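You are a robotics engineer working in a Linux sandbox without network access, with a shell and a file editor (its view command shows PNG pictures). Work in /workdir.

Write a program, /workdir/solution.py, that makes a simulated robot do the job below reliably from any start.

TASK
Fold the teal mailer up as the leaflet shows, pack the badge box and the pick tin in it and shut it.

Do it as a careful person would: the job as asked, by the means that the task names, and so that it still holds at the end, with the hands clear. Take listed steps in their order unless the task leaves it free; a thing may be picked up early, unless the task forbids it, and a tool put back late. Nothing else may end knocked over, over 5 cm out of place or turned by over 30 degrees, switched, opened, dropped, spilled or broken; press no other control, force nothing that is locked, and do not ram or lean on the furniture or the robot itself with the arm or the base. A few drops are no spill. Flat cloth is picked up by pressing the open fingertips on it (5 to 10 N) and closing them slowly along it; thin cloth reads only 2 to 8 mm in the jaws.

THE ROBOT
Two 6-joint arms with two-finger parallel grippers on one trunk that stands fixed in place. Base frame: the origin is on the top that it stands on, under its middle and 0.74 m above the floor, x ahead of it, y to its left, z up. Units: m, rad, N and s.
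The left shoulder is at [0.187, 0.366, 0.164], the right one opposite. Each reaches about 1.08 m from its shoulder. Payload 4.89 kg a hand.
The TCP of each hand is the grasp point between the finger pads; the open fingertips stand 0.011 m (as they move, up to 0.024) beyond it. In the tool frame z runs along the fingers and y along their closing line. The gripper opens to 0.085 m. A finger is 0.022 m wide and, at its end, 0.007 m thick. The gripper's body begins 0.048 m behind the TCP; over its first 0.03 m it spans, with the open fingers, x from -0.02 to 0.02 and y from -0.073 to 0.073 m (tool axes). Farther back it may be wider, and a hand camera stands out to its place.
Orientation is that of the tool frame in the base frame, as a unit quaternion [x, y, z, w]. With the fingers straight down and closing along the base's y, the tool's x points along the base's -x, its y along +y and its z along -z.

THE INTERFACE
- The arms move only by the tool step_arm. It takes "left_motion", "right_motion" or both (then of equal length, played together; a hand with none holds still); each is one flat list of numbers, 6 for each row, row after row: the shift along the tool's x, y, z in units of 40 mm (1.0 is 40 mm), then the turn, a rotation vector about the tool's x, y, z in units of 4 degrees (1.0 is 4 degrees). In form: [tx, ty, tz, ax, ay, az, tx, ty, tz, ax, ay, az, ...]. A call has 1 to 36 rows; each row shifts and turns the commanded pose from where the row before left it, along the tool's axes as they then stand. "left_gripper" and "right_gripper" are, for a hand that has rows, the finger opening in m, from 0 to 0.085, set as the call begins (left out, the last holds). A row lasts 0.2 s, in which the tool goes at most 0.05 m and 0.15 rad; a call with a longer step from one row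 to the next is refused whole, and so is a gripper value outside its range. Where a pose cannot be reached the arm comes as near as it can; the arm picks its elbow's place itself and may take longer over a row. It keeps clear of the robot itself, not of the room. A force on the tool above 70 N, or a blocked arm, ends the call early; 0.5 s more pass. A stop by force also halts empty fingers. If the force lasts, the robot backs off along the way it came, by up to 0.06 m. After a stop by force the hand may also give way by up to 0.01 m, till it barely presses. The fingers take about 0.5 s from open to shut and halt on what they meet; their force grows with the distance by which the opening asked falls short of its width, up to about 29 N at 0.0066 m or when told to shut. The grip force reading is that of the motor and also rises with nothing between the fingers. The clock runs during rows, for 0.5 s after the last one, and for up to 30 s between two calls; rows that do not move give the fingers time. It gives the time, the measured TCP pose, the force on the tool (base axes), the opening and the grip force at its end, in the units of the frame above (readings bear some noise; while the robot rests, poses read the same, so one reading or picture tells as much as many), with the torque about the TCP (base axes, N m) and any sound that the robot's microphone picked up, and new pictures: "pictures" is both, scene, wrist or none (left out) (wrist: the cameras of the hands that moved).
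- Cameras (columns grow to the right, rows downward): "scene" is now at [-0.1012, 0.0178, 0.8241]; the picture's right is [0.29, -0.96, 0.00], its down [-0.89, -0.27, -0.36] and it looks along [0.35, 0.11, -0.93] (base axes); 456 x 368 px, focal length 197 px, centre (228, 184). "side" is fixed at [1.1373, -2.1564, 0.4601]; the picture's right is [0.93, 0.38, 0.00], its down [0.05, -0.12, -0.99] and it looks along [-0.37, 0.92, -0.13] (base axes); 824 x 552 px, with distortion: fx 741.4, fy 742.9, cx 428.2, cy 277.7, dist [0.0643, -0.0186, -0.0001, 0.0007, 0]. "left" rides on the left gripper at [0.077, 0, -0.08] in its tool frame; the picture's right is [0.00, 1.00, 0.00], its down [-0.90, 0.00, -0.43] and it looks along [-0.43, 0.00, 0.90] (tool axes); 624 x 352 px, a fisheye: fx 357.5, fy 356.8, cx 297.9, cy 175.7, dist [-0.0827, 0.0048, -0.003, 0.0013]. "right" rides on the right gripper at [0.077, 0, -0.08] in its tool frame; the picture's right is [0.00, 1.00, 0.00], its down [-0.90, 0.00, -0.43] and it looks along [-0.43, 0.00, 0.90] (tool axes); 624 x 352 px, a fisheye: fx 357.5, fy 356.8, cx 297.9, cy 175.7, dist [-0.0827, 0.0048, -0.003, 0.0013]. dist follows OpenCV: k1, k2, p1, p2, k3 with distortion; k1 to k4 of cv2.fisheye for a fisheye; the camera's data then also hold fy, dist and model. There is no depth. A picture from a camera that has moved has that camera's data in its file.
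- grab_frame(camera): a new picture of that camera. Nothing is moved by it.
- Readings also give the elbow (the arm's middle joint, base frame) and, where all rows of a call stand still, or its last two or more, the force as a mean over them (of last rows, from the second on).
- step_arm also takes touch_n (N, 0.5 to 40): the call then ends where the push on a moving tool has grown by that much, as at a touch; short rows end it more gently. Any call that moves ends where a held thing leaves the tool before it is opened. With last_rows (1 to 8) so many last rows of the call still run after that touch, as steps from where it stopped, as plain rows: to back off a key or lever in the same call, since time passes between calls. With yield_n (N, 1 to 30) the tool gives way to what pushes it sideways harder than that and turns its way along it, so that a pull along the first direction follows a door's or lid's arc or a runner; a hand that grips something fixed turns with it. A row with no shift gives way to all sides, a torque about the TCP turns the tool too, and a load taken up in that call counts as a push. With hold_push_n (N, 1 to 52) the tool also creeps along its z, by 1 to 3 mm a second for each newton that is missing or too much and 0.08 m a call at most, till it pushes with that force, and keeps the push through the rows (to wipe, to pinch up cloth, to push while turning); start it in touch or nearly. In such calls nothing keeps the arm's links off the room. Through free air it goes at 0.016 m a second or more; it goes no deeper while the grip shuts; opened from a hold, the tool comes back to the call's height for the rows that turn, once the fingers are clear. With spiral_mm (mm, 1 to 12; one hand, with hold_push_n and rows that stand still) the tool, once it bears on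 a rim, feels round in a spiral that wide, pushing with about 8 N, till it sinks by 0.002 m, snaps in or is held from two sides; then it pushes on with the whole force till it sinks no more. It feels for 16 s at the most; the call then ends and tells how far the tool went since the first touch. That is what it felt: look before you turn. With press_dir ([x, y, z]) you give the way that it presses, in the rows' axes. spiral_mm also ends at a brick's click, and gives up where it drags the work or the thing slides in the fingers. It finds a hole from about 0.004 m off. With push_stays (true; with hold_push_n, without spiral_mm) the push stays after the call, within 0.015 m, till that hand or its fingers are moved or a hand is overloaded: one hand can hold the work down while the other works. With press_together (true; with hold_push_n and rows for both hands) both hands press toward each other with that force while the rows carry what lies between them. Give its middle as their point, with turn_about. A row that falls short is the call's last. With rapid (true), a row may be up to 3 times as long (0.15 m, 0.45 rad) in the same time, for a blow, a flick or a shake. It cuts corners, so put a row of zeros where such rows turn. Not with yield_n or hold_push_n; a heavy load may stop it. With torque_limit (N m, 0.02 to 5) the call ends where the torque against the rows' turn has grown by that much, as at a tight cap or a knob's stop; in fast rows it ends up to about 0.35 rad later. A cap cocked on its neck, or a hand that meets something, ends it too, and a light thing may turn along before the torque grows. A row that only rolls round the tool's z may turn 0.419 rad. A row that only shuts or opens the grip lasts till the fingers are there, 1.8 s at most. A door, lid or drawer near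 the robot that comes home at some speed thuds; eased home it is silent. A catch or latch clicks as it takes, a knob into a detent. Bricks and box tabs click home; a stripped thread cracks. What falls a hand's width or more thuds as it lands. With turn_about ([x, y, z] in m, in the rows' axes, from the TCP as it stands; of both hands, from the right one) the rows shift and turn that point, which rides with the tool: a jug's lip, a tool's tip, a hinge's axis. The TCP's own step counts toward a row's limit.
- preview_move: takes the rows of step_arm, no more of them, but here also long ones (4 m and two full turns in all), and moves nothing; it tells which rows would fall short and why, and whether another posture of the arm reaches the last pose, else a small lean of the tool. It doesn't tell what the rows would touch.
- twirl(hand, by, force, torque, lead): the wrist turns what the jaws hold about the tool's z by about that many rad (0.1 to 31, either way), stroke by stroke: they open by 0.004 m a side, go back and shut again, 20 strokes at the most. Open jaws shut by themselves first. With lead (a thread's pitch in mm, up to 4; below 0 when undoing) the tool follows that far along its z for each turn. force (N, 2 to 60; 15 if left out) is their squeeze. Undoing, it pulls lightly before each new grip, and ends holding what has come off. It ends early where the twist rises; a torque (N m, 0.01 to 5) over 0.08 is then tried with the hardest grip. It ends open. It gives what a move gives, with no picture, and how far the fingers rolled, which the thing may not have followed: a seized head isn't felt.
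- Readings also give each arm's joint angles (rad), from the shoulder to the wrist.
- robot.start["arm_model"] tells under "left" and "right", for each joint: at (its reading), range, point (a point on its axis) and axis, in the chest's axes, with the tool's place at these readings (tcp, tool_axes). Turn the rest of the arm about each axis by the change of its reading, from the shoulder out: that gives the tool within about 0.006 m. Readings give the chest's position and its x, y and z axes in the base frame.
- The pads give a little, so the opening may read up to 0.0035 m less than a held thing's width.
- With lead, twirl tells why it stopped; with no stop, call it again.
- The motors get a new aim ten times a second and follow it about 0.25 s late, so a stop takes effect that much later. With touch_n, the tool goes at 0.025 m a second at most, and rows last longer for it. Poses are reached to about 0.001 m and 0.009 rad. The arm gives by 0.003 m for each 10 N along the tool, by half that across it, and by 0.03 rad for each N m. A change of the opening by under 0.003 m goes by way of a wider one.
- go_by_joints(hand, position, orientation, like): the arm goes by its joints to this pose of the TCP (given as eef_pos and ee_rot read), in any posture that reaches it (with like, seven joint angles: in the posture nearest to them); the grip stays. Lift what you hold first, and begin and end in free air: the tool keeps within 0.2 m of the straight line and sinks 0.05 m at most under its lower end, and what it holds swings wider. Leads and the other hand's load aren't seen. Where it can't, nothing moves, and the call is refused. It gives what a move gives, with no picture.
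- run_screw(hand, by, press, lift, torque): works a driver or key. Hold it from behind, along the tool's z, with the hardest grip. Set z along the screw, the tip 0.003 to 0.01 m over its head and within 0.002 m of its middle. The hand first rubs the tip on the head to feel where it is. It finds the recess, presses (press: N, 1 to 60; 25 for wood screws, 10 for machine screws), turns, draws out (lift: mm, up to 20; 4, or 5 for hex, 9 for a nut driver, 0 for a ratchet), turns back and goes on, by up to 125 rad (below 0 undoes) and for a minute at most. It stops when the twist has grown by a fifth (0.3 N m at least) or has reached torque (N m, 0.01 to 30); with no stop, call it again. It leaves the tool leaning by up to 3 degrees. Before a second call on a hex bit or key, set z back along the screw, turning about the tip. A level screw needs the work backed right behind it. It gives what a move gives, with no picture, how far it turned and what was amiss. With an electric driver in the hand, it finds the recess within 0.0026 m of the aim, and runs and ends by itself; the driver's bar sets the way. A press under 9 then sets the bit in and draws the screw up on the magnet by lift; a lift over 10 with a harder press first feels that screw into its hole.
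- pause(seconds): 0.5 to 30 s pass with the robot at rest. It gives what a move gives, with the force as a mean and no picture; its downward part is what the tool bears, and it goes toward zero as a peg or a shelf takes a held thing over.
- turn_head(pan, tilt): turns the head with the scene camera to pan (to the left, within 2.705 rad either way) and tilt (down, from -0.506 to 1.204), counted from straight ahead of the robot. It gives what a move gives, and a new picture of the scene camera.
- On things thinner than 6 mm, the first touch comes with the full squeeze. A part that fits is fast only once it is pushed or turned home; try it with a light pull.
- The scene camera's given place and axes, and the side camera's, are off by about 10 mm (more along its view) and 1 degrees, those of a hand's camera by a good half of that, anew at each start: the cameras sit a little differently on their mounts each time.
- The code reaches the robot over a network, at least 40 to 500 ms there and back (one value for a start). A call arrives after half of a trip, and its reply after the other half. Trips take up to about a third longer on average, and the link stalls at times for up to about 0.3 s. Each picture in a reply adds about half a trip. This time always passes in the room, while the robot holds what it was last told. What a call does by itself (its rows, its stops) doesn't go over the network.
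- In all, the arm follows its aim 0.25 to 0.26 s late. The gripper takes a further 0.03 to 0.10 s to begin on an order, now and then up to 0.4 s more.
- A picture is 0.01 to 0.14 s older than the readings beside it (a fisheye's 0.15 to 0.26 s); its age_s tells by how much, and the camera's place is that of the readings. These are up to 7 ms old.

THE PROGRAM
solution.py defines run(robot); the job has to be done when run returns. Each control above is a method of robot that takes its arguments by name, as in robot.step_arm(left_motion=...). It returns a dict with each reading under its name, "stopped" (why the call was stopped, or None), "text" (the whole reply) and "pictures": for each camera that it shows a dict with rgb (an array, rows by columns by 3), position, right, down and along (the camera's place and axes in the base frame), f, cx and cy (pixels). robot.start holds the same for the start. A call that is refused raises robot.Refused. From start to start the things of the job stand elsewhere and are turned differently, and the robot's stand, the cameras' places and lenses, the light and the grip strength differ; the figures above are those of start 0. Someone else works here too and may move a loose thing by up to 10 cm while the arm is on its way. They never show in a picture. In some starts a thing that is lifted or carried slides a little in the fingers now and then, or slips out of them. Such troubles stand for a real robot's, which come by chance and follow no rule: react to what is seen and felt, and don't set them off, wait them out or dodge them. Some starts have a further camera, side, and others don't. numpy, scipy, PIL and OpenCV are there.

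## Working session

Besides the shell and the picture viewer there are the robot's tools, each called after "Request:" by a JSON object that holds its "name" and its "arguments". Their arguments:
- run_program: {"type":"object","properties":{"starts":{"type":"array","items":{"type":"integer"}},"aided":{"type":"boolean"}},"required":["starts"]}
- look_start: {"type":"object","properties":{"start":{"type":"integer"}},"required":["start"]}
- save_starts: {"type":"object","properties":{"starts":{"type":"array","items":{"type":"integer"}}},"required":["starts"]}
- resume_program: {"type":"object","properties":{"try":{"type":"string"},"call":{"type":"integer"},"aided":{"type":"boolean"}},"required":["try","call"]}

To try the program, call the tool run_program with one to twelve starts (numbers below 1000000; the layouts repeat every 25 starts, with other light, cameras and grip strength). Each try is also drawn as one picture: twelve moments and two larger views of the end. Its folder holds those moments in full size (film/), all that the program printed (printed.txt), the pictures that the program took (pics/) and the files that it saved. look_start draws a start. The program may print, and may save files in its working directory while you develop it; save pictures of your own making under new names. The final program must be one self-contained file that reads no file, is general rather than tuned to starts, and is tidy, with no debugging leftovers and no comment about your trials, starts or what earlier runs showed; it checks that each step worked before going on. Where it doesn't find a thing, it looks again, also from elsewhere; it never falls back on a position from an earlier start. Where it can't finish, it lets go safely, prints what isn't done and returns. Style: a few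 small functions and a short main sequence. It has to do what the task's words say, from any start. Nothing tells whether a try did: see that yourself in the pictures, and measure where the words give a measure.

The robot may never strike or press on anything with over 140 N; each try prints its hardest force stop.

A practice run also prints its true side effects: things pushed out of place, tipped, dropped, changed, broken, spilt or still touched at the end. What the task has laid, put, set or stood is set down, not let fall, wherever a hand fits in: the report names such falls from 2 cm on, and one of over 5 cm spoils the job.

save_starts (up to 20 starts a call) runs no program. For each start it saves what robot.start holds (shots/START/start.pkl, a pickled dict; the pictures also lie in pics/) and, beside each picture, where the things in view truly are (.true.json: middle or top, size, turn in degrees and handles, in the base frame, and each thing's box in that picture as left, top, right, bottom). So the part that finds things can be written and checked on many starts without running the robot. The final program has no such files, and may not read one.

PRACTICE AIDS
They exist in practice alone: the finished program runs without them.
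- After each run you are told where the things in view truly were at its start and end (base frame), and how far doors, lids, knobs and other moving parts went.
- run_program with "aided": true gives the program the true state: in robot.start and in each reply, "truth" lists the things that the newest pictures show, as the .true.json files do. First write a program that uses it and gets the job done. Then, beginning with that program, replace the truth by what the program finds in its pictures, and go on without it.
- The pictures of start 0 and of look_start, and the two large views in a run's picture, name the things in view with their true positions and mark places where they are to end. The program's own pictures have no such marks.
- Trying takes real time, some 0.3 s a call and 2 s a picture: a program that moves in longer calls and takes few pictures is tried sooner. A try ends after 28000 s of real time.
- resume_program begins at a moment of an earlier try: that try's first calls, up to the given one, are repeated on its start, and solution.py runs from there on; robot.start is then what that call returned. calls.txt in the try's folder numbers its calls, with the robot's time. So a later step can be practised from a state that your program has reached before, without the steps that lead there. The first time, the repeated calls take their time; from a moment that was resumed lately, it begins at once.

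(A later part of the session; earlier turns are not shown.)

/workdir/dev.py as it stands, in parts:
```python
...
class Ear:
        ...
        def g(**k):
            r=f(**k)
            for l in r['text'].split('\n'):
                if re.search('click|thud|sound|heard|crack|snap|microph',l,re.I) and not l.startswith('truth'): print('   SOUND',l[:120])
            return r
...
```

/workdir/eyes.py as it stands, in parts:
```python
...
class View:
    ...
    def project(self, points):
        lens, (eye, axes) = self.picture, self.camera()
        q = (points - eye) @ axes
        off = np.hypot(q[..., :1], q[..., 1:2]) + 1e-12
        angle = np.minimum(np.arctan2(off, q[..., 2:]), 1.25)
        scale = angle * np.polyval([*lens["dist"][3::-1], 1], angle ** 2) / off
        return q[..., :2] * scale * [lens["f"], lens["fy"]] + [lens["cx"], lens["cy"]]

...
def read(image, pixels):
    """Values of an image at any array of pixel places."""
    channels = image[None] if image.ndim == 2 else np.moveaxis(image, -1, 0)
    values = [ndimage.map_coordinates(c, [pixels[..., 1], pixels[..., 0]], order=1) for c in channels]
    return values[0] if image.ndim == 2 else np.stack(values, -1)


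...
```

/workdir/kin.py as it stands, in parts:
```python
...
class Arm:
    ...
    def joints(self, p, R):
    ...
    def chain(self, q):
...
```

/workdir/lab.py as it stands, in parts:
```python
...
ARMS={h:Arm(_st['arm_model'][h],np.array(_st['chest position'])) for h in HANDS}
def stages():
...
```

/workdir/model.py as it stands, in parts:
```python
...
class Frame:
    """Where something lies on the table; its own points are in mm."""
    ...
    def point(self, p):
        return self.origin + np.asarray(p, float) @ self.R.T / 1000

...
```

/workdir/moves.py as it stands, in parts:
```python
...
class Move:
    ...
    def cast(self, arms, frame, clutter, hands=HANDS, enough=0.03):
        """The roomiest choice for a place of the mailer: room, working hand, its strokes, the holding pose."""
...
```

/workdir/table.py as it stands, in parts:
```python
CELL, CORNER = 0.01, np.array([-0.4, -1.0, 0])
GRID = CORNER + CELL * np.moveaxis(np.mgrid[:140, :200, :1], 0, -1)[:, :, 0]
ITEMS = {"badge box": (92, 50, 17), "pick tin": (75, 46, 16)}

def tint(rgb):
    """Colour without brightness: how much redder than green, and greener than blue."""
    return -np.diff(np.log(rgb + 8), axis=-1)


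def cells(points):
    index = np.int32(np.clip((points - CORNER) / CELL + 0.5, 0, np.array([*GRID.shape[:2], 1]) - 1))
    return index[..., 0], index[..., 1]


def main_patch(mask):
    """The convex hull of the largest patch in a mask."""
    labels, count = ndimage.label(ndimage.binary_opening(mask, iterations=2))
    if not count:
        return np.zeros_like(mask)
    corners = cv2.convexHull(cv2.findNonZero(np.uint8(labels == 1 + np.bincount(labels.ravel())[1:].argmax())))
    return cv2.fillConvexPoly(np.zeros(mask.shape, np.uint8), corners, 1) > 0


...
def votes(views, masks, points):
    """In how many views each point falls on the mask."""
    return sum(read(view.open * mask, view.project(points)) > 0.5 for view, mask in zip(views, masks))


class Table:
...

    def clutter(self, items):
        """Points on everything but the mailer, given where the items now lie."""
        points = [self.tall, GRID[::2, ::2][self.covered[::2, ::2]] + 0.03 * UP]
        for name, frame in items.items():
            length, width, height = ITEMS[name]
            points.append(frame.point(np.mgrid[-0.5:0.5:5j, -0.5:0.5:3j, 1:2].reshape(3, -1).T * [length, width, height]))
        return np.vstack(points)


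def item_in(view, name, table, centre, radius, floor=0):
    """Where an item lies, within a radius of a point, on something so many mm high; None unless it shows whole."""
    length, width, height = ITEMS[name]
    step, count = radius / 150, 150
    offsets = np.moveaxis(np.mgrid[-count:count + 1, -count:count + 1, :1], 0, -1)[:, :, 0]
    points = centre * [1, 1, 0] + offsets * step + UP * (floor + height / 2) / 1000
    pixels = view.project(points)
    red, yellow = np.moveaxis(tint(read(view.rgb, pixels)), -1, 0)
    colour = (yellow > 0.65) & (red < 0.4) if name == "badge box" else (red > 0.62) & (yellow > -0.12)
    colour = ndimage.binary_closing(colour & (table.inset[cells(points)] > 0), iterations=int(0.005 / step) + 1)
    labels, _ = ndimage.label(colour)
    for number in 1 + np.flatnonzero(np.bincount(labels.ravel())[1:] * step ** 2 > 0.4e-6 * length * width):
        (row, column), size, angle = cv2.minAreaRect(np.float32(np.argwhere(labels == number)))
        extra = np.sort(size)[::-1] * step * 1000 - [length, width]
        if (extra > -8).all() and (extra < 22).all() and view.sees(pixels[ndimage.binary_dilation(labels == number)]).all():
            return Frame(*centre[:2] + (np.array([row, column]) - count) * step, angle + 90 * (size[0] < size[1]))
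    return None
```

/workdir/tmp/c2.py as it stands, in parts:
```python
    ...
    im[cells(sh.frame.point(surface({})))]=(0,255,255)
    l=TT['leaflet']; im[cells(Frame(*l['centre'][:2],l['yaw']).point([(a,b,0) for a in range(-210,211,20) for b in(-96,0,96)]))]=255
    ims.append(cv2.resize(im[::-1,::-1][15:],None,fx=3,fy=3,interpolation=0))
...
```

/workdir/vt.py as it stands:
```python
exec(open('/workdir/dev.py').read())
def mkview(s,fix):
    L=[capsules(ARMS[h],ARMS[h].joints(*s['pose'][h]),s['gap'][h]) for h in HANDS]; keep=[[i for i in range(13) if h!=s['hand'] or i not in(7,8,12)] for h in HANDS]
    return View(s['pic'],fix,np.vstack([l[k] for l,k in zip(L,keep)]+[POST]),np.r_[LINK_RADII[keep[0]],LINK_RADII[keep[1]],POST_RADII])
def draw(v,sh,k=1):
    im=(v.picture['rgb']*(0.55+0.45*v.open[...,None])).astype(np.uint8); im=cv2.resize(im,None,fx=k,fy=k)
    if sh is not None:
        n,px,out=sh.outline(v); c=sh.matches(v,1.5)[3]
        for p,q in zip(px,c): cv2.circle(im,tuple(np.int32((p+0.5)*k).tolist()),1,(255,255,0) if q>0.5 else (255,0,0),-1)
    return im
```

View /workdir/tmp/s.png

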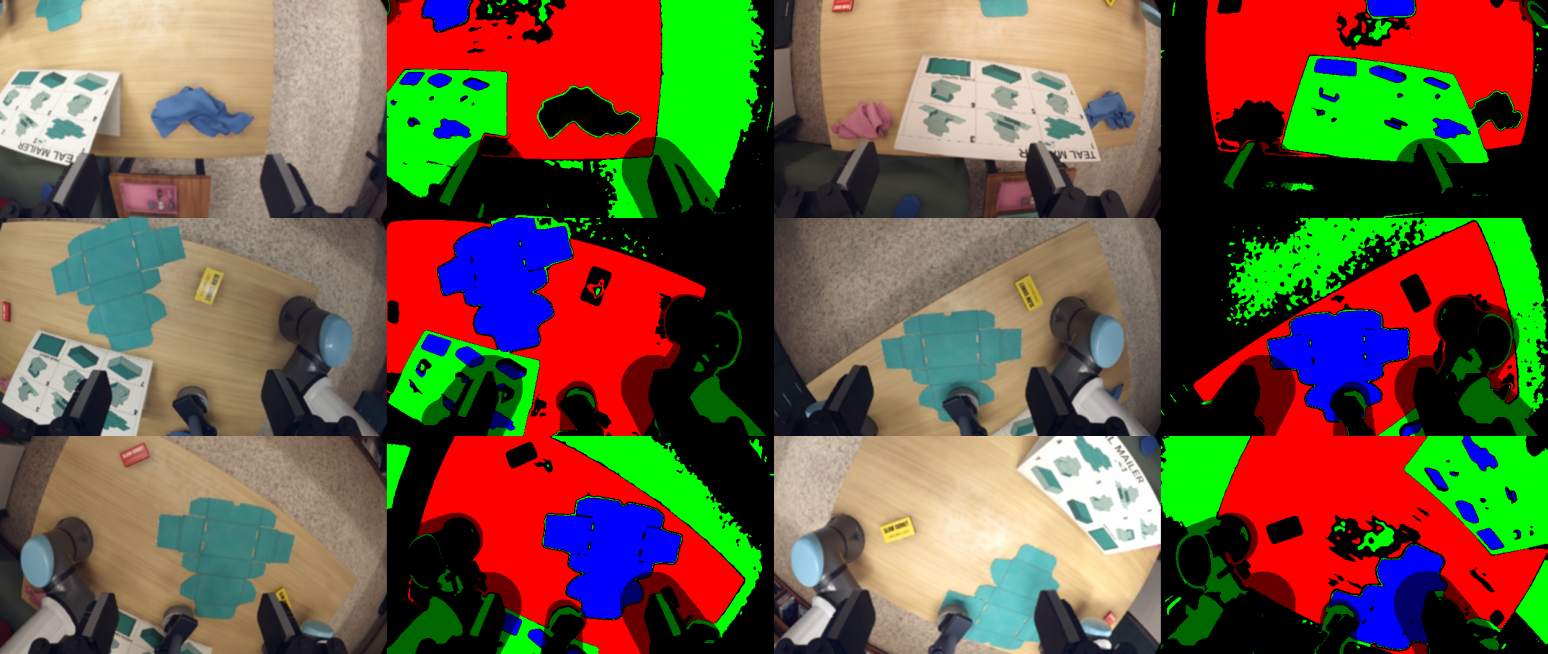

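```bash
cd /workdir; sed -i "s/(floor + height \/ 2) \/ 1000/(floor + height - 1) \/ 1000/" table.py; sed -i "s/    l=TT\['leaflet'\]; im/    l=TT.get('leaflet',dict(centre=(0,-1),yaw=0)); im/" tmp/c2.py; python3 tmp/c2.py | sed "s/None, //g; s/'//g"
```

```text
4 0.4 983 1078
badge box [((0 -1), 0), ((-2 0), 0), ((1 -1), 0), ((1 0), 0), ((2 2), 0), ((2 3), 0), None] 0.2
    [((-0 -1), 0), ((0 5), 0), ((-1 0), 0), ((1 -1), 0), ((1 0), 0), ((1 2), 0), ((1 2), 0)]
pick tin [((2 -5), 0), ((-3 -5), 4), ((-2 -5), 2), ((-5 -10), 15), ((1 -3), 0), ((-6 -3), -6), None] 0.2
    [((1 -1), 0), ((2 -4), 0), ((-1 -3), 0), ((-1 -5), 2), ((-2 -3), 2), ((0 -3), 0), ((-3 -2), 1)]
9 0.4 881 970
badge box [((-2 2), 0), ((-2 -1), 0), ((-2 2), 0), ((-2 4), 0), ((-2 2), 0), None] 0.2
    [((-1 1), 0), ((0 1), 0), ((-1 2), 0), ((-1 3), 0), ((-2 1), 0)]
pick tin [((0 0), 1), ((1 -4), 1), None] 0.2
    [((0 1), -1), ((1 -3), 0)]
11 0.4 1465 1579
badge box [((0 -2), -2), ((2 -3), -2), None] 0.2
    [((1 -1), 0), ((1 -3), -1)]
pick tin [((-1 -0), 1), ((-2 1), 0), ((-4 2), 9), None] 0.2
    [((-1 0), 1), ((-2 1), 0), ((-2 3), 1)]
19 0.4 1005 1140
badge box [((-5 1), 0), ((-3 5), 0), ((1 5), 0), ((-2 3), 0), ((-1 -0), 0), ((0 0), 1), None] 0.2
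    [((-6 1), -1), ((-3 5), 0), ((1 5), 0), ((-1 3), 0), ((-1 -1), -1), ((0 0), 0)]
pick tin [((1 -3), -2), ((4 -8), -2), ((0 -4), -2), ((-4 -3), -2), ((-4 -8), -2), ((-10 -10), 4), None] 0.2
    [((0 -2), 0), ((4 -8), 0), ((1 -4), -1), ((-4 -4), 2), ((-6 -9), 2), ((-8 -7), 1)]
20 0.4 1039 1140
badge box [((-0 -2), 1), ((1 -0), 0), ((1 0), 0)] 0.2
    [((-1 -2), 0), ((1 -1), 0), ((1 -1), 0)]
pick tin [((2 0), 0), ((-1 -2), 0), ((1 -6), 0), ((-1 -2), 0), ((-1 -5), 0), ((-1 -2), 0), None] 0.2
    [((1 0), -1), ((1 -2), 0), ((-0 -5), 0), ((0 -2), 0), ((0 -4), 0), ((1 -2), 0)]
```

View /workdir/tmp/s.png

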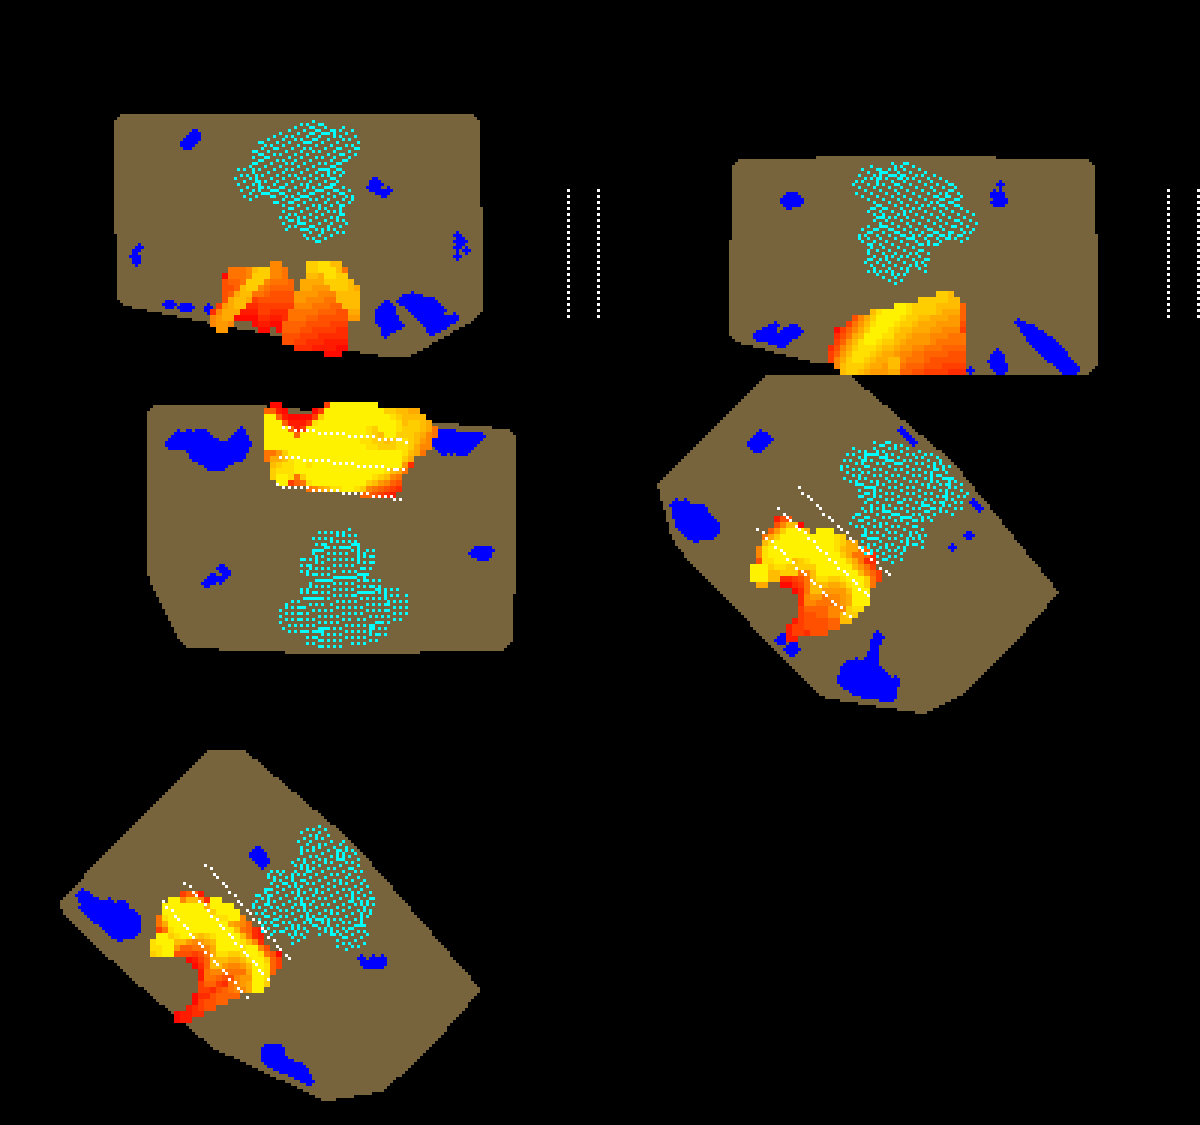

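```bash
cd /workdir; grep -h -i "click" runs/066_start4/printed.txt runs/067_start4/printed.txt | head -3; python3 - <<'E'
import pickle
S=pickle.load(open('/workdir/runs/073_start19/shots.pkl','rb'))
print([t for s in S for t in s['truth'] if t['name']=='leaflet'][:1])
st=pickle.load(open('/workdir/shots/4/start.pkl','rb')); print([k for k in st])
E
cat > tmp/t6.py <<'E'
exec(open('/workdir/lab.py').read())
t=time.time(); M=stages(); print('build',time.time()-t)
inset,tall,cov=pickle.load(open('tmp/table4.pkl','rb'))
for k,m in M.items():
    t=time.time(); r=m.cast(ARMS,Frame(0.3,0,112),np.zeros((0,3)))[0]; t1=time.time()-t; t=time.time(); m.cast(ARMS,Frame(0.3,0,112),tall)
    print(k,round(r*1000),len(m.plans),m.holds and len(m.holds.poses),round(t1*1000),round((time.time()-t)*1000),end=' | ')
E
python3 tmp/t6.py; cat tmp/t4.py
```

```text
   SOUND heard: click, click
   SOUND heard: click, click
[{'name': 'leaflet', 'centre': [0.191, 0.251, 0.133], 'size': [0.42, 0.193, 0.265], 'yaw': 61.0, 'tilt': 0, 'foot_top_z': [0.0, 0.265]}]
['stopped', 'text', 'time_s', 'left_eef_pos', 'left_ee_rot', 'left_force', 'left_torque', 'left_finger_gap', 'left_gripper_force', 'left_joint angles', 'left_elbow', 'right_eef_pos', 'right_ee_rot', 'right_force', 'right_torque', 'right_finger_gap', 'right_gripper_force', 'right_joint angles', 'right_elbow', 'chest position', 'chest axes', 'head pan, tilt', 'pictures', 'arm_model']
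build 0.6394131183624268
tuck 8 6 234 23 70 | back 29 6 14 12 26 | f+ 26 4 59 34 51 | f- 30 4 59 18 34 | ef1 20 4 107 14 29 | eb1 -1000 3 107 10 23 | ef-1 17 4 70 16 25 | eb-1 30 3 70 11 20 | W-1 6 2 15 19 38 | W1 -1000 2 15 12 30 | w1 -1000 2 63 20 39 | w-1 30 2 63 39 58 | g1 30 3 93 12 23 | g-1 30 3 93 14 25 | b1 30 3 78 14 25 | b-1 30 3 78 14 24 | s 30 2 None 5 8 | p 21 2 None 4 6 | exec(open('/workdir/lab.py').read())
import json
f=Frame(0.31,0,97.4)
for s in range(25):
    T={}
    for c in('scene','side','left','right'):
        try: d=json.load(open(f'shots/{s}/pics/000_{c}.true.json'))
        except FileNotFoundError: continue
        d=d if isinstance(d,list) else d.get('things',d)
        T|={t['name']:t for t in d}
    out=[]
    for n in('badge box','pick tin'):
        if n not in T: out.append('?'); continue
        t=T[n]; ms=[pick_move(f.local(np.array(t['centre'])),heading(X,t['yaw']-f.yaw,Y),50,k) for k in (0,-22,22)]
        out.append(f"{t['centre'][:2]} {[[max(-99,round(1000*m.cast(ARMS,f,np.zeros((0,3)),[h])[0])) for m in ms] for h in HANDS]}")
    print(s,*out)
```

```bash
cd /workdir; python3 - <<'E'
exec(open('/workdir/lab.py').read())
import json,glob
for n in(19,20):
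    S=pickle.load(open(f'/workdir/runs/073_start{n}/shots.pkl','rb'))
    print(n,[(i,t['centre'][:2],t['yaw']) for i,s in enumerate(S) for t in s['truth'] if t['name']=='leaflet'])
    st=pickle.load(open(f'shots/{n}/start.pkl','rb')); print(st['left_eef_pos'],np.degrees(st['left_joint angles']).round())
    for s in S[:4]: q=ARMS['left'].joints(*s['pose']['left']); print(np.degrees(q).round(),ARMS['left'].chain(q)[0][1])
for n in range(25):
    T={}
    for f in glob.glob(f'shots/{n}/pics/*.true.json'):
        d=json.load(open(f)); d=d['things'] if isinstance(d,dict) and 'things' in d else d
        for t in d: T[t['name']]=t
    l=T.get('leaflet'); st=pickle.load(open(f'shots/{n}/start.pkl','rb'))
    print(n,l and (l['centre'][:2],l['yaw']),[np.round(st[h+'_eef_pos'],2).tolist() for h in HANDS],end='\n')
E
```

```text
19 [(1, [0.191, 0.251], 61.0), (7, [0.251, 0.248], 47.0), (8, [0.251, 0.248], 47.0), (11, [0.253, 0.248], 46.0), (12, [0.253, 0.248], 46.0)]
[0.4996, 0.2553, 0.2855] [  4.  -5.   0. 104.  99.  90.   4.]
[-44. -35.  91.  63.  83. 136.] [0.153 0.324 0.164]
[  31.  -17.   82.   70.   99. -119.] [-0.01   0.306  0.164]
[ 4.  2. 61. 54. 89.  4.] [0.05  0.287 0.164]
[-71. -13. 103.  90.  90. -71.] [0.186 0.376 0.164]
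20 [(1, [0.187, 0.247], 53.0), (7, [0.24, 0.241], 41.0), (11, [0.242, 0.24], 41.0)]
[0.6414, 0.0641, 0.2649] [20. 25.  0. 71. 96. 90. 20.]
[-44. -35.  91.  63.  83. 136.] [0.154 0.324 0.164]
[  32.  -17.   82.   70.   99. -119.] [-0.01   0.306  0.164]
[ 4.  3. 61. 54. 89.  4.] [0.05  0.287 0.164]
[-70. -13. 102.  89.  90. -71.] [0.186 0.375 0.164]
0 None [[0.39, 0.84, 0.31], [0.54, -0.16, 0.29]]
1 None [[0.2, 0.76, 0.25], [0.56, -0.05, 0.25]]
2 None [[0.5, 0.26, 0.34], [0.54, -0.15, 0.33]]
3 None [[0.16, 0.8, 0.27], [0.47, 0.03, 0.32]]
4 None [[0.59, 0.33, 0.34], [0.61, -0.26, 0.25]]
5 None [[0.18, 0.78, 0.26], [0.56, -0.0, 0.31]]
6 None [[0.19, 0.78, 0.25], [0.47, -0.0, 0.34]]
7 None [[0.27, 0.72, 0.3], [0.53, -0.19, 0.27]]
8 None [[0.62, 0.38, 0.31], [0.55, -0.13, 0.25]]
9 None [[0.55, 0.11, 0.29], [0.25, -0.74, 0.28]]
10 None [[0.43, 0.55, 0.36], [0.24, -0.74, 0.26]]
11 ([0.55, -0.146], -96.0) [[0.47, -0.07, 0.25], [0.29, -0.76, 0.29]]
12 None [[0.43, 0.79, 0.32], [0.57, -0.18, 0.3]]
13 None [[0.51, 0.24, 0.31], [0.41, -0.61, 0.34]]
14 None [[0.6, 0.1, 0.24], [0.53, -0.37, 0.26]]
15 None [[0.53, 0.18, 0.3], [0.58, -0.24, 0.3]]
16 None [[0.37, 0.84, 0.32], [0.54, -0.16, 0.28]]
17 None [[0.39, 0.6, 0.34], [0.18, -0.77, 0.28]]
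18 ([0.563, -0.179], -83.0) [[0.55, -0.1, 0.26], [0.21, -0.92, 0.3]]
19 None [[0.5, 0.26, 0.29], [0.55, -0.11, 0.27]]
20 None [[0.64, 0.06, 0.26], [0.54, -0.36, 0.24]]
21 None [[0.43, 0.43, 0.33], [0.47, 0.01, 0.29]]
22 None [[0.6, 0.34, 0.32], [0.55, -0.12, 0.3]]
23 None [[0.23, 0.77, 0.24], [0.56, -0.06, 0.26]]
24 None [[0.5, 0.36, 0.3], [0.56, -0.07, 0.3]]
```

View /workdir/runs/073_start19/film.png

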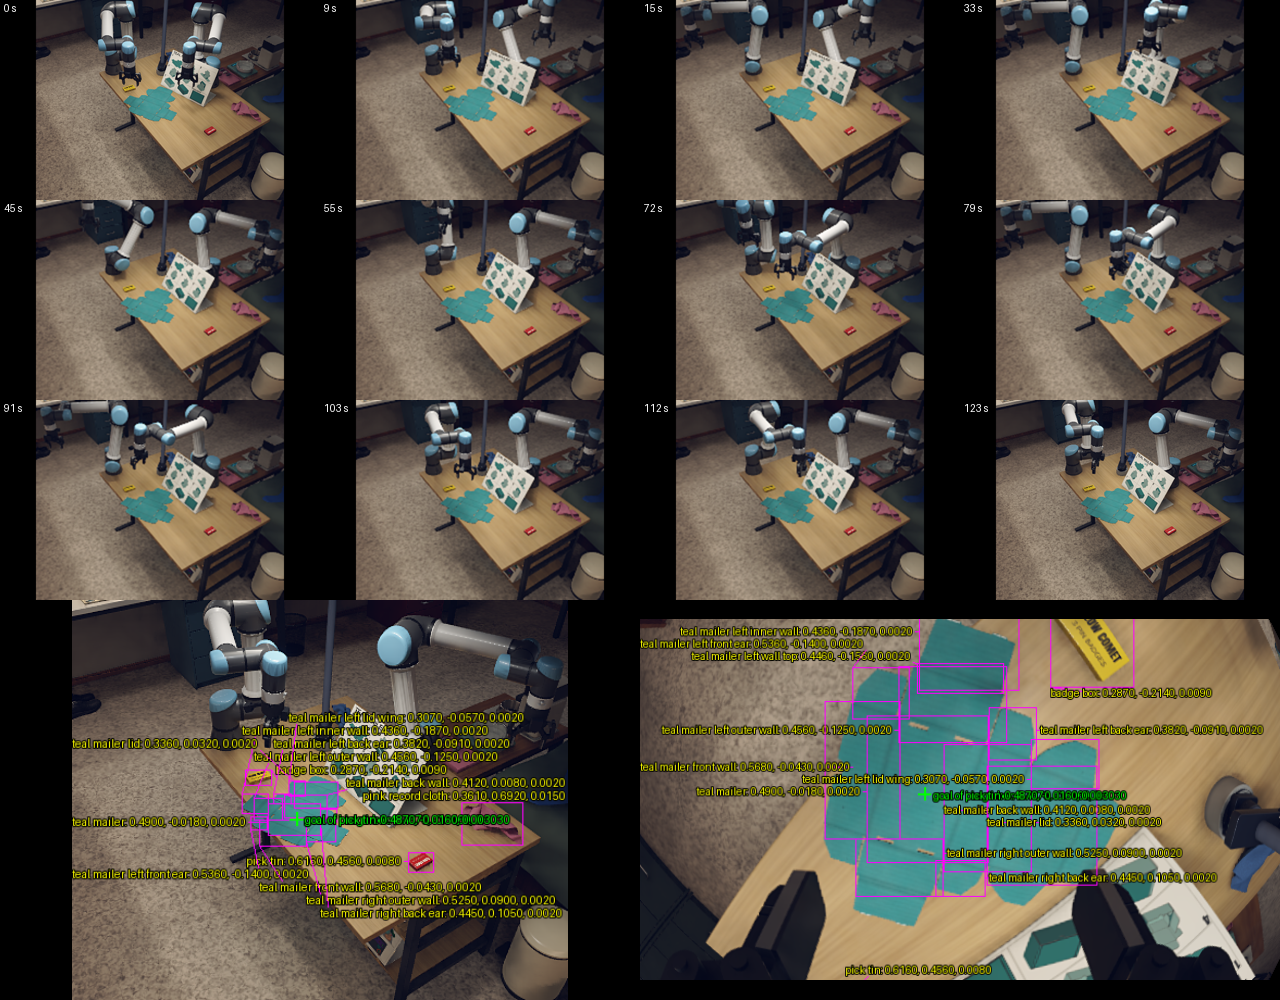

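```bash
cd /workdir; python3 - <<'E'
s=open('table.py').read()
a=s.index('def main_patch'); b=s.index('    def clutter')
s=s[:a]+'''def votes(views, images, points):
    """For each point, the sum of what the views show there."""
    return sum(read(image, view.project(points)) for view, image in zip(views, images))


def table_masks(views):
    """For the views of one camera, where they show bare wood, and where paper (1) or something else (-1)."""
    tints = [tint(view.rgb) for view in views]
    near = np.vstack([t[::4, ::4][(abs(t[::4, ::4] - WOOD) < 0.12).all(-1)] for t in tints])
    wood, bare, paper = np.median(near, 0), [], []
    for view, off in zip(views, tints - wood):
        bare.append(view.open * (abs(off) < [0.08, 0.12]).all(-1))
        pale = ((off < [-0.04, -0.13]) & (off > [-0.3, -0.45])).all(-1) & (view.rgb[..., 1] > 40)
        pale = cv2.morphologyEx(np.uint8(pale), cv2.MORPH_OPEN, np.ones((5, 5)))
        pale = cv2.morphologyEx(pale, cv2.MORPH_CLOSE, np.ones((25, 25)))
        paper.append(cv2.GaussianBlur(view.open * np.where(bare[-1], -2, pale * 2.0 - 1), (0, 0), 2))
    return bare, paper


def tent(along, across):
    """Points on the leaflet, which stands like a tent (mm)."""
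    x, y = np.mgrid[-1:1:along * 1j, -1:1:across * 1j].reshape(2, -1)
    return np.column_stack([x, y, 1 - abs(y)]) * LEAFLET


def leaflet_in(views, paper, centres):
    """Where the leaflet covers most paper in the views, given places where it may stand; or None."""
    yaws, points, best = np.arange(0, 180, 15), tent(8, 9) * 0.93, (25, None)
    for step in (0.01, 0.004, 0.004):
        for yaw in yaws:
            cover = votes(views, paper, Frame(0, 0, yaw).point(points) + centres[:, None]).sum(1)
            if cover.max(initial=0) > best[0]:
                best = cover.max(), Frame(*centres[cover.argmax(), :2], yaw)
        if best[1] is None:
            return None
        steps, points, best = np.arange(-3, 4), tent(14, 15), (-np.inf, best[1])
        centres, yaws = best[1].origin + step * np.array(list(itertools.product(steps, steps, [0]))), best[1].yaw + 300 * step * steps
    return best[1]


class Table:
    """The table top as both hands' views show it: its extent, the leaflet, and what else covers it."""

    def __init__(self, left, right):
        views, (bare, paper) = left + right, (a + b for a, b in zip(table_masks(left), table_masks(right)))
        wood = ndimage.binary_opening(votes(views, bare, GRID) > 0.5, iterations=2)
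        card = votes(views, [view.open * (view.teal > 0.2) for view in views], GRID) > 0.1
        labels, _ = ndimage.label(ndimage.binary_closing(wood | card, iterations=2))
        corners = cv2.findNonZero(np.uint8(wood & (labels == np.bincount(labels[wood]).argmax())))
        top = cv2.fillConvexPoly(np.zeros(wood.shape, np.uint8), cv2.convexHull(corners), 1) > 0
        self.inset = ndimage.distance_transform_edt(top) * CELL
        likely = ndimage.binary_dilation(top, iterations=6) & (votes(views, paper, GRID + 0.13 * UP) > 0.5)
        self.leaflet = leaflet_in(views, paper, GRID[::3, ::3][likely[::3, ::3]])
        self.tall = self.leaflet.point(tent(13, 15)) if self.leaflet else np.zeros((0, 3))
        seen = votes(views, [view.open for view in views], GRID) > 0.9
        self.covered = ndimage.binary_opening((self.inset > 0.025) & seen & ~wood & ~card, iterations=2)

'''+s[b:]
s=s.replace('''ITEMS = {''','''WOOD, LEAFLET = (0.18, 0.31), (210, 96.5, 265)
ITEMS = {''').replace("(floor + height - 1) / 1000","(floor + 0.7 * height) / 1000")
open('table.py','w').write(s)
E
cat > tmp/c2.py <<'E'
exec(open('/workdir/vt.py').read()); exec(open('/workdir/table.py').read())
ims=[]
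for n in(4,9,11,19,20):
    S=pickle.load(open(f'runs/073_start{n}/shots.pkl','rb')); TT={t['name']:t for s in S for t in s['truth']}
    if n>15: S=S[3:]
    V=[[mkview(s,np.zeros(6)) for s in S if s['hand']==h] for h in HANDS]
    for VV in([v[:1] for v in V],[v[:3] for v in V],V):
        t=time.time(); tb=Table(*VV); l=TT.get('leaflet'); print(n,round(time.time()-t,1),tb.leaflet and (tb.leaflet.origin[:2],round(tb.leaflet.yaw)),l and (l['centre'],l['yaw']),len(tb.clutter({})))
    im=np.zeros(tb.inset.shape+(3,),np.uint8); im[tb.inset>0]=(120,100,60); im[tb.covered]=(0,0,255); im[cells(tb.tall)]=255
    ims.append(cv2.resize(im[::-1,::-1],None,fx=2,fy=2,interpolation=0))
ims.append(0*ims[0])
cv2.imwrite('tmp/s.png',np.vstack([np.hstack(ims[i:i+3]) for i in(0,3)])[...,::-1])
E
python3 tmp/c2.py
```

```text
4 0.1 (array([ 0.384, -0.682]), 27) None 277
4 0.3 (array([ 0.55 , -0.122]), 87) None 277
4 0.7 (array([ 0.402, -0.712]), 19) None 370
9 0.1 (array([ 0.392, -0.652]), 73) None 243
9 0.3 (array([ 0.422, -0.508]), 88) None 265
9 0.7 (array([ 0.392, -0.642]), 64) None 319
11 0.1 (array([ 0.584, -0.148]), 89) ([0.55, -0.146, 0.133], -96.0) 228
11 0.3 (array([ 0.584, -0.154]), 88) ([0.55, -0.146, 0.133], -96.0) 450
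11 0.6 (array([ 0.58, -0.15]), 86) ([0.55, -0.146, 0.133], -96.0) 371
19 0.1 (array([ 0.166, -0.524]), 170) ([0.253, 0.248, 0.133], 46.0) 374
19 0.3 (array([0.33 , 0.472]), 100) ([0.253, 0.248, 0.133], 46.0) 457
19 0.5 (array([0.244, 0.262]), 47) ([0.253, 0.248, 0.133], 46.0) 410
20 0.1 (array([ 0.218, -0.542]), -13) ([0.242, 0.24, 0.133], 41.0) 343
20 0.3 (array([0.232, 0.266]), 44) ([0.242, 0.24, 0.133], 41.0) 389
20 0.5 (array([0.236, 0.26 ]), 42) ([0.242, 0.24, 0.133], 41.0) 394
```

View /workdir/tmp/s.png

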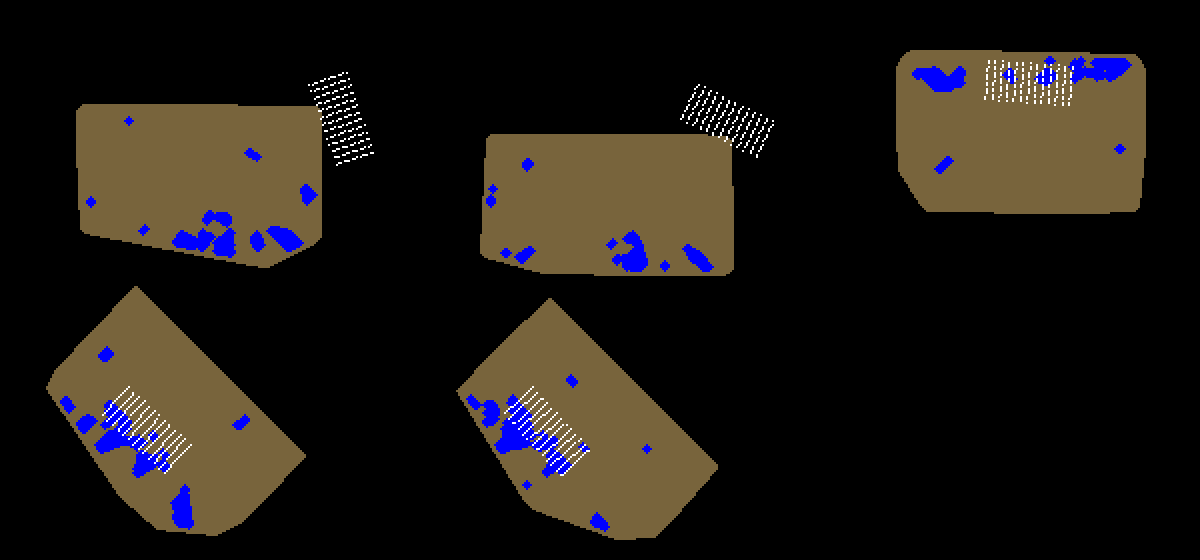

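```bash
cd /workdir; cat > tmp/c4.py <<'E'
exec(open('/workdir/vt.py').read()); exec(open('/workdir/table.py').read())
ims=[]
for n,k in((11,2),(11,5),(11,1),(19,4),(19,7),(9,0),(4,1),(20,11)):
    S=pickle.load(open(f'runs/073_start{n}/shots.pkl','rb')); TT={t['name']:t for s in S for t in s['truth']}
    v=mkview(S[k],np.zeros(6)); g=np.log(v.rgb[...,1]+8); t=tint(v.rgb)
    wood=(abs(t-WOOD)<0.12).all(-1); w=np.median(t[wood],0); gw=np.median(g[wood])
    rough=cv2.medianBlur(np.uint8(np.clip(abs(cv2.GaussianBlur(g,(0,0),1)-cv2.GaussianBlur(g,(0,0),3))*4000,0,255)),15)
    a=v.rgb.astype(np.uint8).copy(); l=TT.get('leaflet')
    if l:
        for p in v.project(Frame(*l['centre'][:2],l['yaw']).point(tent(9,3))): cv2.circle(a,np.int32(p).tolist(),3,(255,0,0),-1)
    off=cv2.GaussianBlur(t,(0,0),2)-w
    b=np.dstack([np.clip(-off[...,0]*1600,0,255),np.clip((g-gw)*300+128,0,255),rough]).astype(np.uint8)
    ims.append(cv2.resize(np.hstack([a,b]),None,fx=0.6,fy=0.6,interpolation=cv2.INTER_AREA))
cv2.imwrite('tmp/s.png',np.vstack([np.hstack(ims[i:i+2]) for i in(0,2,4,6)])[...,::-1])
E
python3 tmp/c4.py
```

```text
(no output)
```

View /workdir/tmp/s.png

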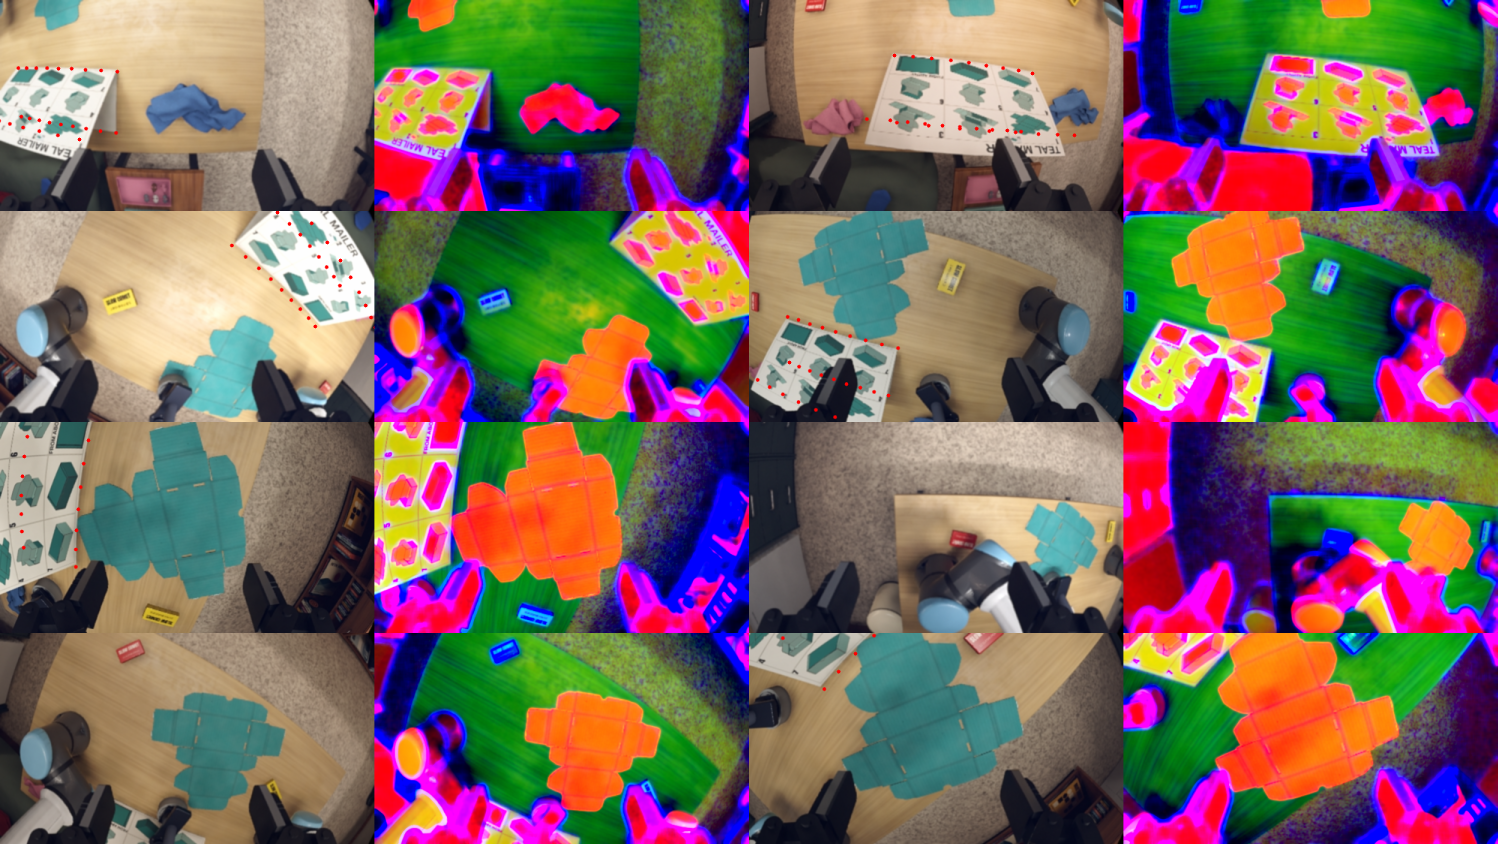

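```bash
cd /workdir; cat > tmp/c5.py <<'E'
exec(open('/workdir/vt.py').read()); exec(open('/workdir/table.py').read())
ims=[]
for n,k in((11,2),(11,5),(19,2),(20,5)):
    S=pickle.load(open(f'runs/073_start{n}/shots.pkl','rb')); TT={t['name']:t for s in (S if k>2 or n<15 else S[:3]) for t in s['truth']}
    k=0 if (n,k)==(19,2) else k
    v=mkview(S[k],np.zeros(6)); a=cv2.convertScaleAbs(v.picture['rgb'],alpha=1.2); l=TT.get('leaflet'); F=Frame(*l['centre'][:2],l['yaw'])
    for y,z,c in((-96.5,0,(255,0,0)),(96.5,0,(0,0,255)),(96.5,265,(0,255,0)),(50,265,(255,0,255))):
        for p in v.project(F.point([(x,y,z) for x in np.linspace(-210,210,7)])): cv2.circle(a,np.int32(p).tolist(),3,c,-1)
    ims.append(a)
cv2.imwrite('tmp/s.png',np.vstack([np.hstack(ims[i:i+2]) for i in(0,2)])[...,::-1])
E
python3 tmp/c5.py
```

```text
(no output)
```

View /workdir/tmp/s.png

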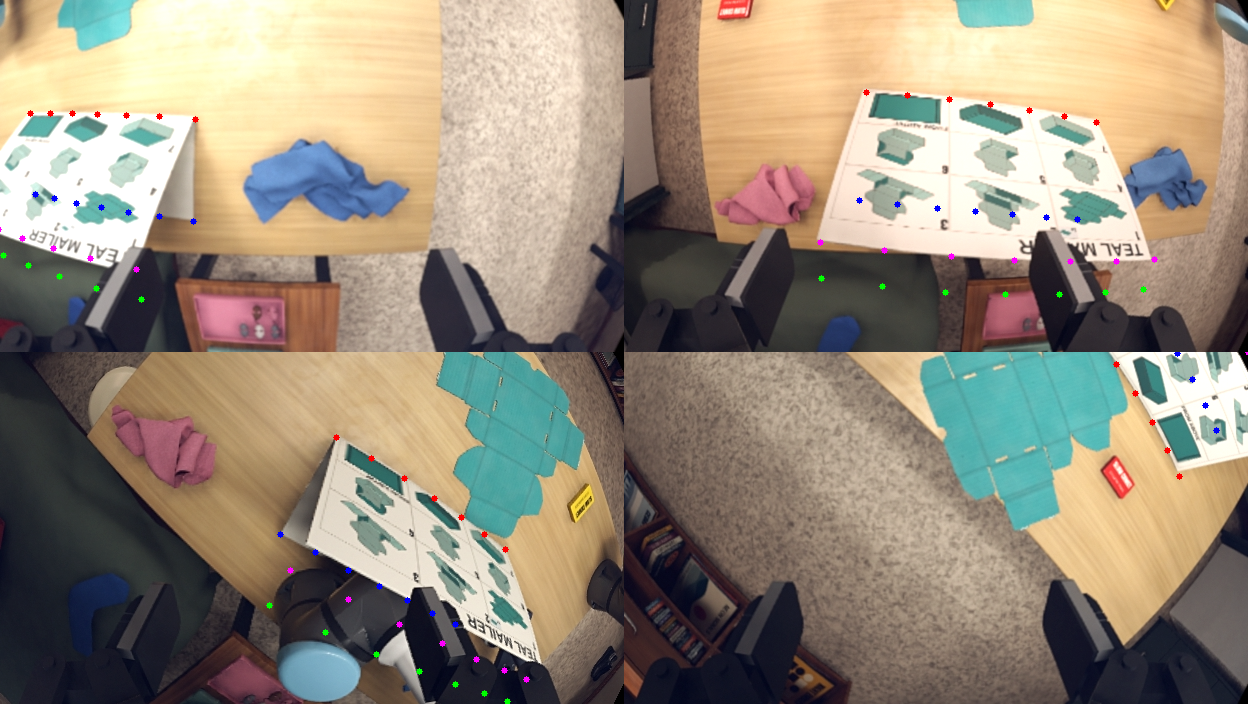

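```bash
cd /workdir; python3 - <<'E'
s=open('table.py').read()
s=s.replace('''        pale = cv2.morphologyEx(pale, cv2.MORPH_CLOSE, np.ones((25, 25)))
        paper.append(cv2.GaussianBlur(view.open * np.where(bare[-1], -2, pale * 2.0 - 1), (0, 0), 2))''','''        pale = cv2.morphologyEx(pale, cv2.MORPH_CLOSE, np.ones((35, 35)))
        drawn = cv2.blur(np.float32(pale & (view.teal > 0.04)) * view.open, (71, 71)) > 0.04
        worth = np.select([bare[-1] > 0, (pale > 0) & drawn, pale > 0], [-2, 1, 0.15], -0.7)
        paper.append(cv2.GaussianBlur(view.open * worth, (0, 0), 2))''')
s=s.replace('''    x, y = np.mgrid[-1:1:along * 1j, -1:1:across * 1j].reshape(2, -1)
    return np.column_stack([x, y, 1 - abs(y)]) * LEAFLET''','''    x, y = np.mgrid[-210:210:along * 1j, -1:1:across * 1j].reshape(2, -1)
    return np.column_stack([x, np.interp(y, (-1, 0, 1), (-96, 40, 96)), 265 * (1 - abs(y))])''')
s=s.replace("WOOD, LEAFLET = (0.18, 0.31), (210, 96.5, 265)","WOOD = (0.18, 0.31)").replace("np.arange(0, 180, 15)","np.arange(0, 360, 15)")
s=s.replace("likely = ndimage.binary_dilation(top, iterations=6) & (votes(views, paper, GRID + 0.13 * UP) > 0.5)","likely = top & (votes(views, paper, GRID + 0.13 * UP) > 0.1)")
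s=s.replace("(25, None)","(12, None)")
open('table.py','w').write(s)
E
python3 tmp/c2.py
```

```text
4 0.1 None None 82
4 0.3 None None 82
4 0.8 (array([-0.214,  0.03 ]), 151) None 370
9 0.1 None None 48
9 0.2 None None 70
9 0.9 (array([-0.366,  0.06 ]), 309) None 319
11 0.1 (array([ 0.582, -0.14 ]), 86) ([0.55, -0.146, 0.133], -96.0) 228
11 0.4 (array([ 0.582, -0.15 ]), 89) ([0.55, -0.146, 0.133], -96.0) 450
11 0.8 (array([ 0.584, -0.15 ]), 88) ([0.55, -0.146, 0.133], -96.0) 371
19 0.1 (array([0.266, 0.398]), 313) ([0.253, 0.248, 0.133], 46.0) 374
19 0.4 (array([0.236, 0.282]), 235) ([0.253, 0.248, 0.133], 46.0) 457
19 0.8 (array([0.24 , 0.266]), 230) ([0.253, 0.248, 0.133], 46.0) 410
20 0.1 (array([0.254, 0.366]), 135) ([0.242, 0.24, 0.133], 41.0) 343
20 0.4 (array([0.23, 0.29]), 231) ([0.242, 0.24, 0.133], 41.0) 389
20 0.7 (array([0.23 , 0.266]), 226) ([0.242, 0.24, 0.133], 41.0) 394
```

```bash
cd /workdir; python3 - <<'E'
s=open('table.py').read()
a=s.index('def leaflet_in'); b=s.index('class Table')
s=s[:a]+'''def leaflet_in(views, paper, centres):
    """Where the leaflet covers most paper in the views, given places where it may stand; or None."""
    small, points = [image[::4, ::4] for image in paper], tent(7, 7)

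    def cover(place):
        outlines = [cv2.convexHull(np.int32(view.project(Frame(*place).point(points)) * 4)) for view in views]
        return sum(image[cv2.fillConvexPoly(np.zeros(image.shape, np.uint8), outline, 1, shift=4) > 0].sum()
                   for image, outline in zip(small, outlines))

    def climbed(place):
        for size in (1, 1, 1, 1, 0.5, 0.5, 0.5, 0.25, 0.25, 0.12):
            for step in np.diag([0.02, 0.02, 8]) * size:
                place = max((place, place + step, place - step), key=cover)
        return place

    if not len(centres):
        return None
    fits = lambda yaw: votes(views, paper, Frame(0, 0, yaw).point(points * 0.93) + centres[:, None]).sum(1)
    starts = sorted((np.r_[centres[fits(yaw).argmax(), :2], yaw] for yaw in range(0, 360, 15)), key=cover)
    best = max(map(climbed, starts[-4:]), key=cover)
    return Frame(*best) if cover(best) > 400 else None


'''+s[b:]
open('table.py','w').write(s)
E
python3 tmp/c2.py
```

```text
4 0.1 None None 82
4 0.4 None None 82
4 1.0 (array([-0.19,  0.03]), 94) None 370
9 0.1 None None 48
9 0.4 None None 70
9 0.9 (array([-0.335, -0.005]), 105) None 319
11 0.1 (array([ 0.58, -0.15]), 269) ([0.55, -0.146, 0.133], -96.0) 228
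11 0.4 (array([ 0.572, -0.153]), 267) ([0.55, -0.146, 0.133], -96.0) 450
11 0.9 (array([ 0.577, -0.152]), 266) ([0.55, -0.146, 0.133], -96.0) 371
19 0.1 (array([0.275, 0.448]), 304) ([0.253, 0.248, 0.133], 46.0) 374
19 0.4 (array([0.243, 0.27 ]), 48) ([0.253, 0.248, 0.133], 46.0) 457
19 0.8 (array([0.24 , 0.265]), 47) ([0.253, 0.248, 0.133], 46.0) 410
20 0.1 (array([0.24 , 0.268]), 37) ([0.242, 0.24, 0.133], 41.0) 343
20 0.4 (array([0.232, 0.265]), 42) ([0.242, 0.24, 0.133], 41.0) 389
20 0.8 (array([0.235, 0.26 ]), 41) ([0.242, 0.24, 0.133], 41.0) 394
```

```bash
cd /workdir; python3 - <<'E'
s=open('table.py').read()
s=s.replace("[bare[-1] > 0, (pale > 0) & drawn, pale > 0], [-2, 1, 0.15], -0.7)","[bare[-1] > 0, drawn & (view.rgb[..., 1] > 40), pale > 0], [-1, 1, 0.1], -0.7)")
open('table.py','w').write(s)
E
python3 tmp/c2.py; cat > tmp/c6.py <<'E'
exec(open('/workdir/vt.py').read()); exec(open('/workdir/table.py').read())
ims=[]
for n,ks in((11,(1,2,5)),(19,(4,7,11))):
    S=pickle.load(open(f'runs/073_start{n}/shots.pkl','rb')); V=[mkview(S[k],np.zeros(6)) for k in ks]
    l={t['name']:t for s in S for t in s['truth']}['leaflet']
    for v,p in zip(V,table_masks(V)[1]):
        a=np.dstack([np.uint8(p*120+128)]*3).copy()
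        for q in v.project(Frame(*l['centre'][:2],l['yaw']).point(tent(9,3))): cv2.circle(a,np.int32(q).tolist(),3,(255,0,0),-1)
        ims.append(cv2.resize(a,None,fx=0.6,fy=0.6))
cv2.imwrite('tmp/s.png',np.vstack([np.hstack(ims[i:i+3]) for i in(0,3)])[...,::-1])
E
python3 tmp/c6.py
```

```text
4 0.1 None None 82
4 0.4 None None 82
4 0.9 (array([-0.185,  0.03 ]), 93) None 370
9 0.1 None None 48
9 0.3 None None 70
9 0.9 (array([-0.33, -0.01]), 104) None 319
11 0.1 (array([ 0.57, -0.14]), 264) ([0.55, -0.146, 0.133], -96.0) 228
11 0.4 (array([ 0.563, -0.15 ]), 264) ([0.55, -0.146, 0.133], -96.0) 450
11 0.8 (array([ 0.57, -0.15]), 264) ([0.55, -0.146, 0.133], -96.0) 371
19 0.1 (array([0.27 , 0.248]), 60) ([0.253, 0.248, 0.133], 46.0) 374
19 0.4 (array([0.247, 0.265]), 49) ([0.253, 0.248, 0.133], 46.0) 457
19 0.8 (array([0.245, 0.262]), 47) ([0.253, 0.248, 0.133], 46.0) 410
20 0.1 (array([0.24, 0.26]), 219) ([0.242, 0.24, 0.133], 41.0) 343
20 0.4 (array([0.235, 0.255]), 41) ([0.242, 0.24, 0.133], 41.0) 389
20 0.8 (array([0.235, 0.255]), 41) ([0.242, 0.24, 0.133], 41.0) 394
```

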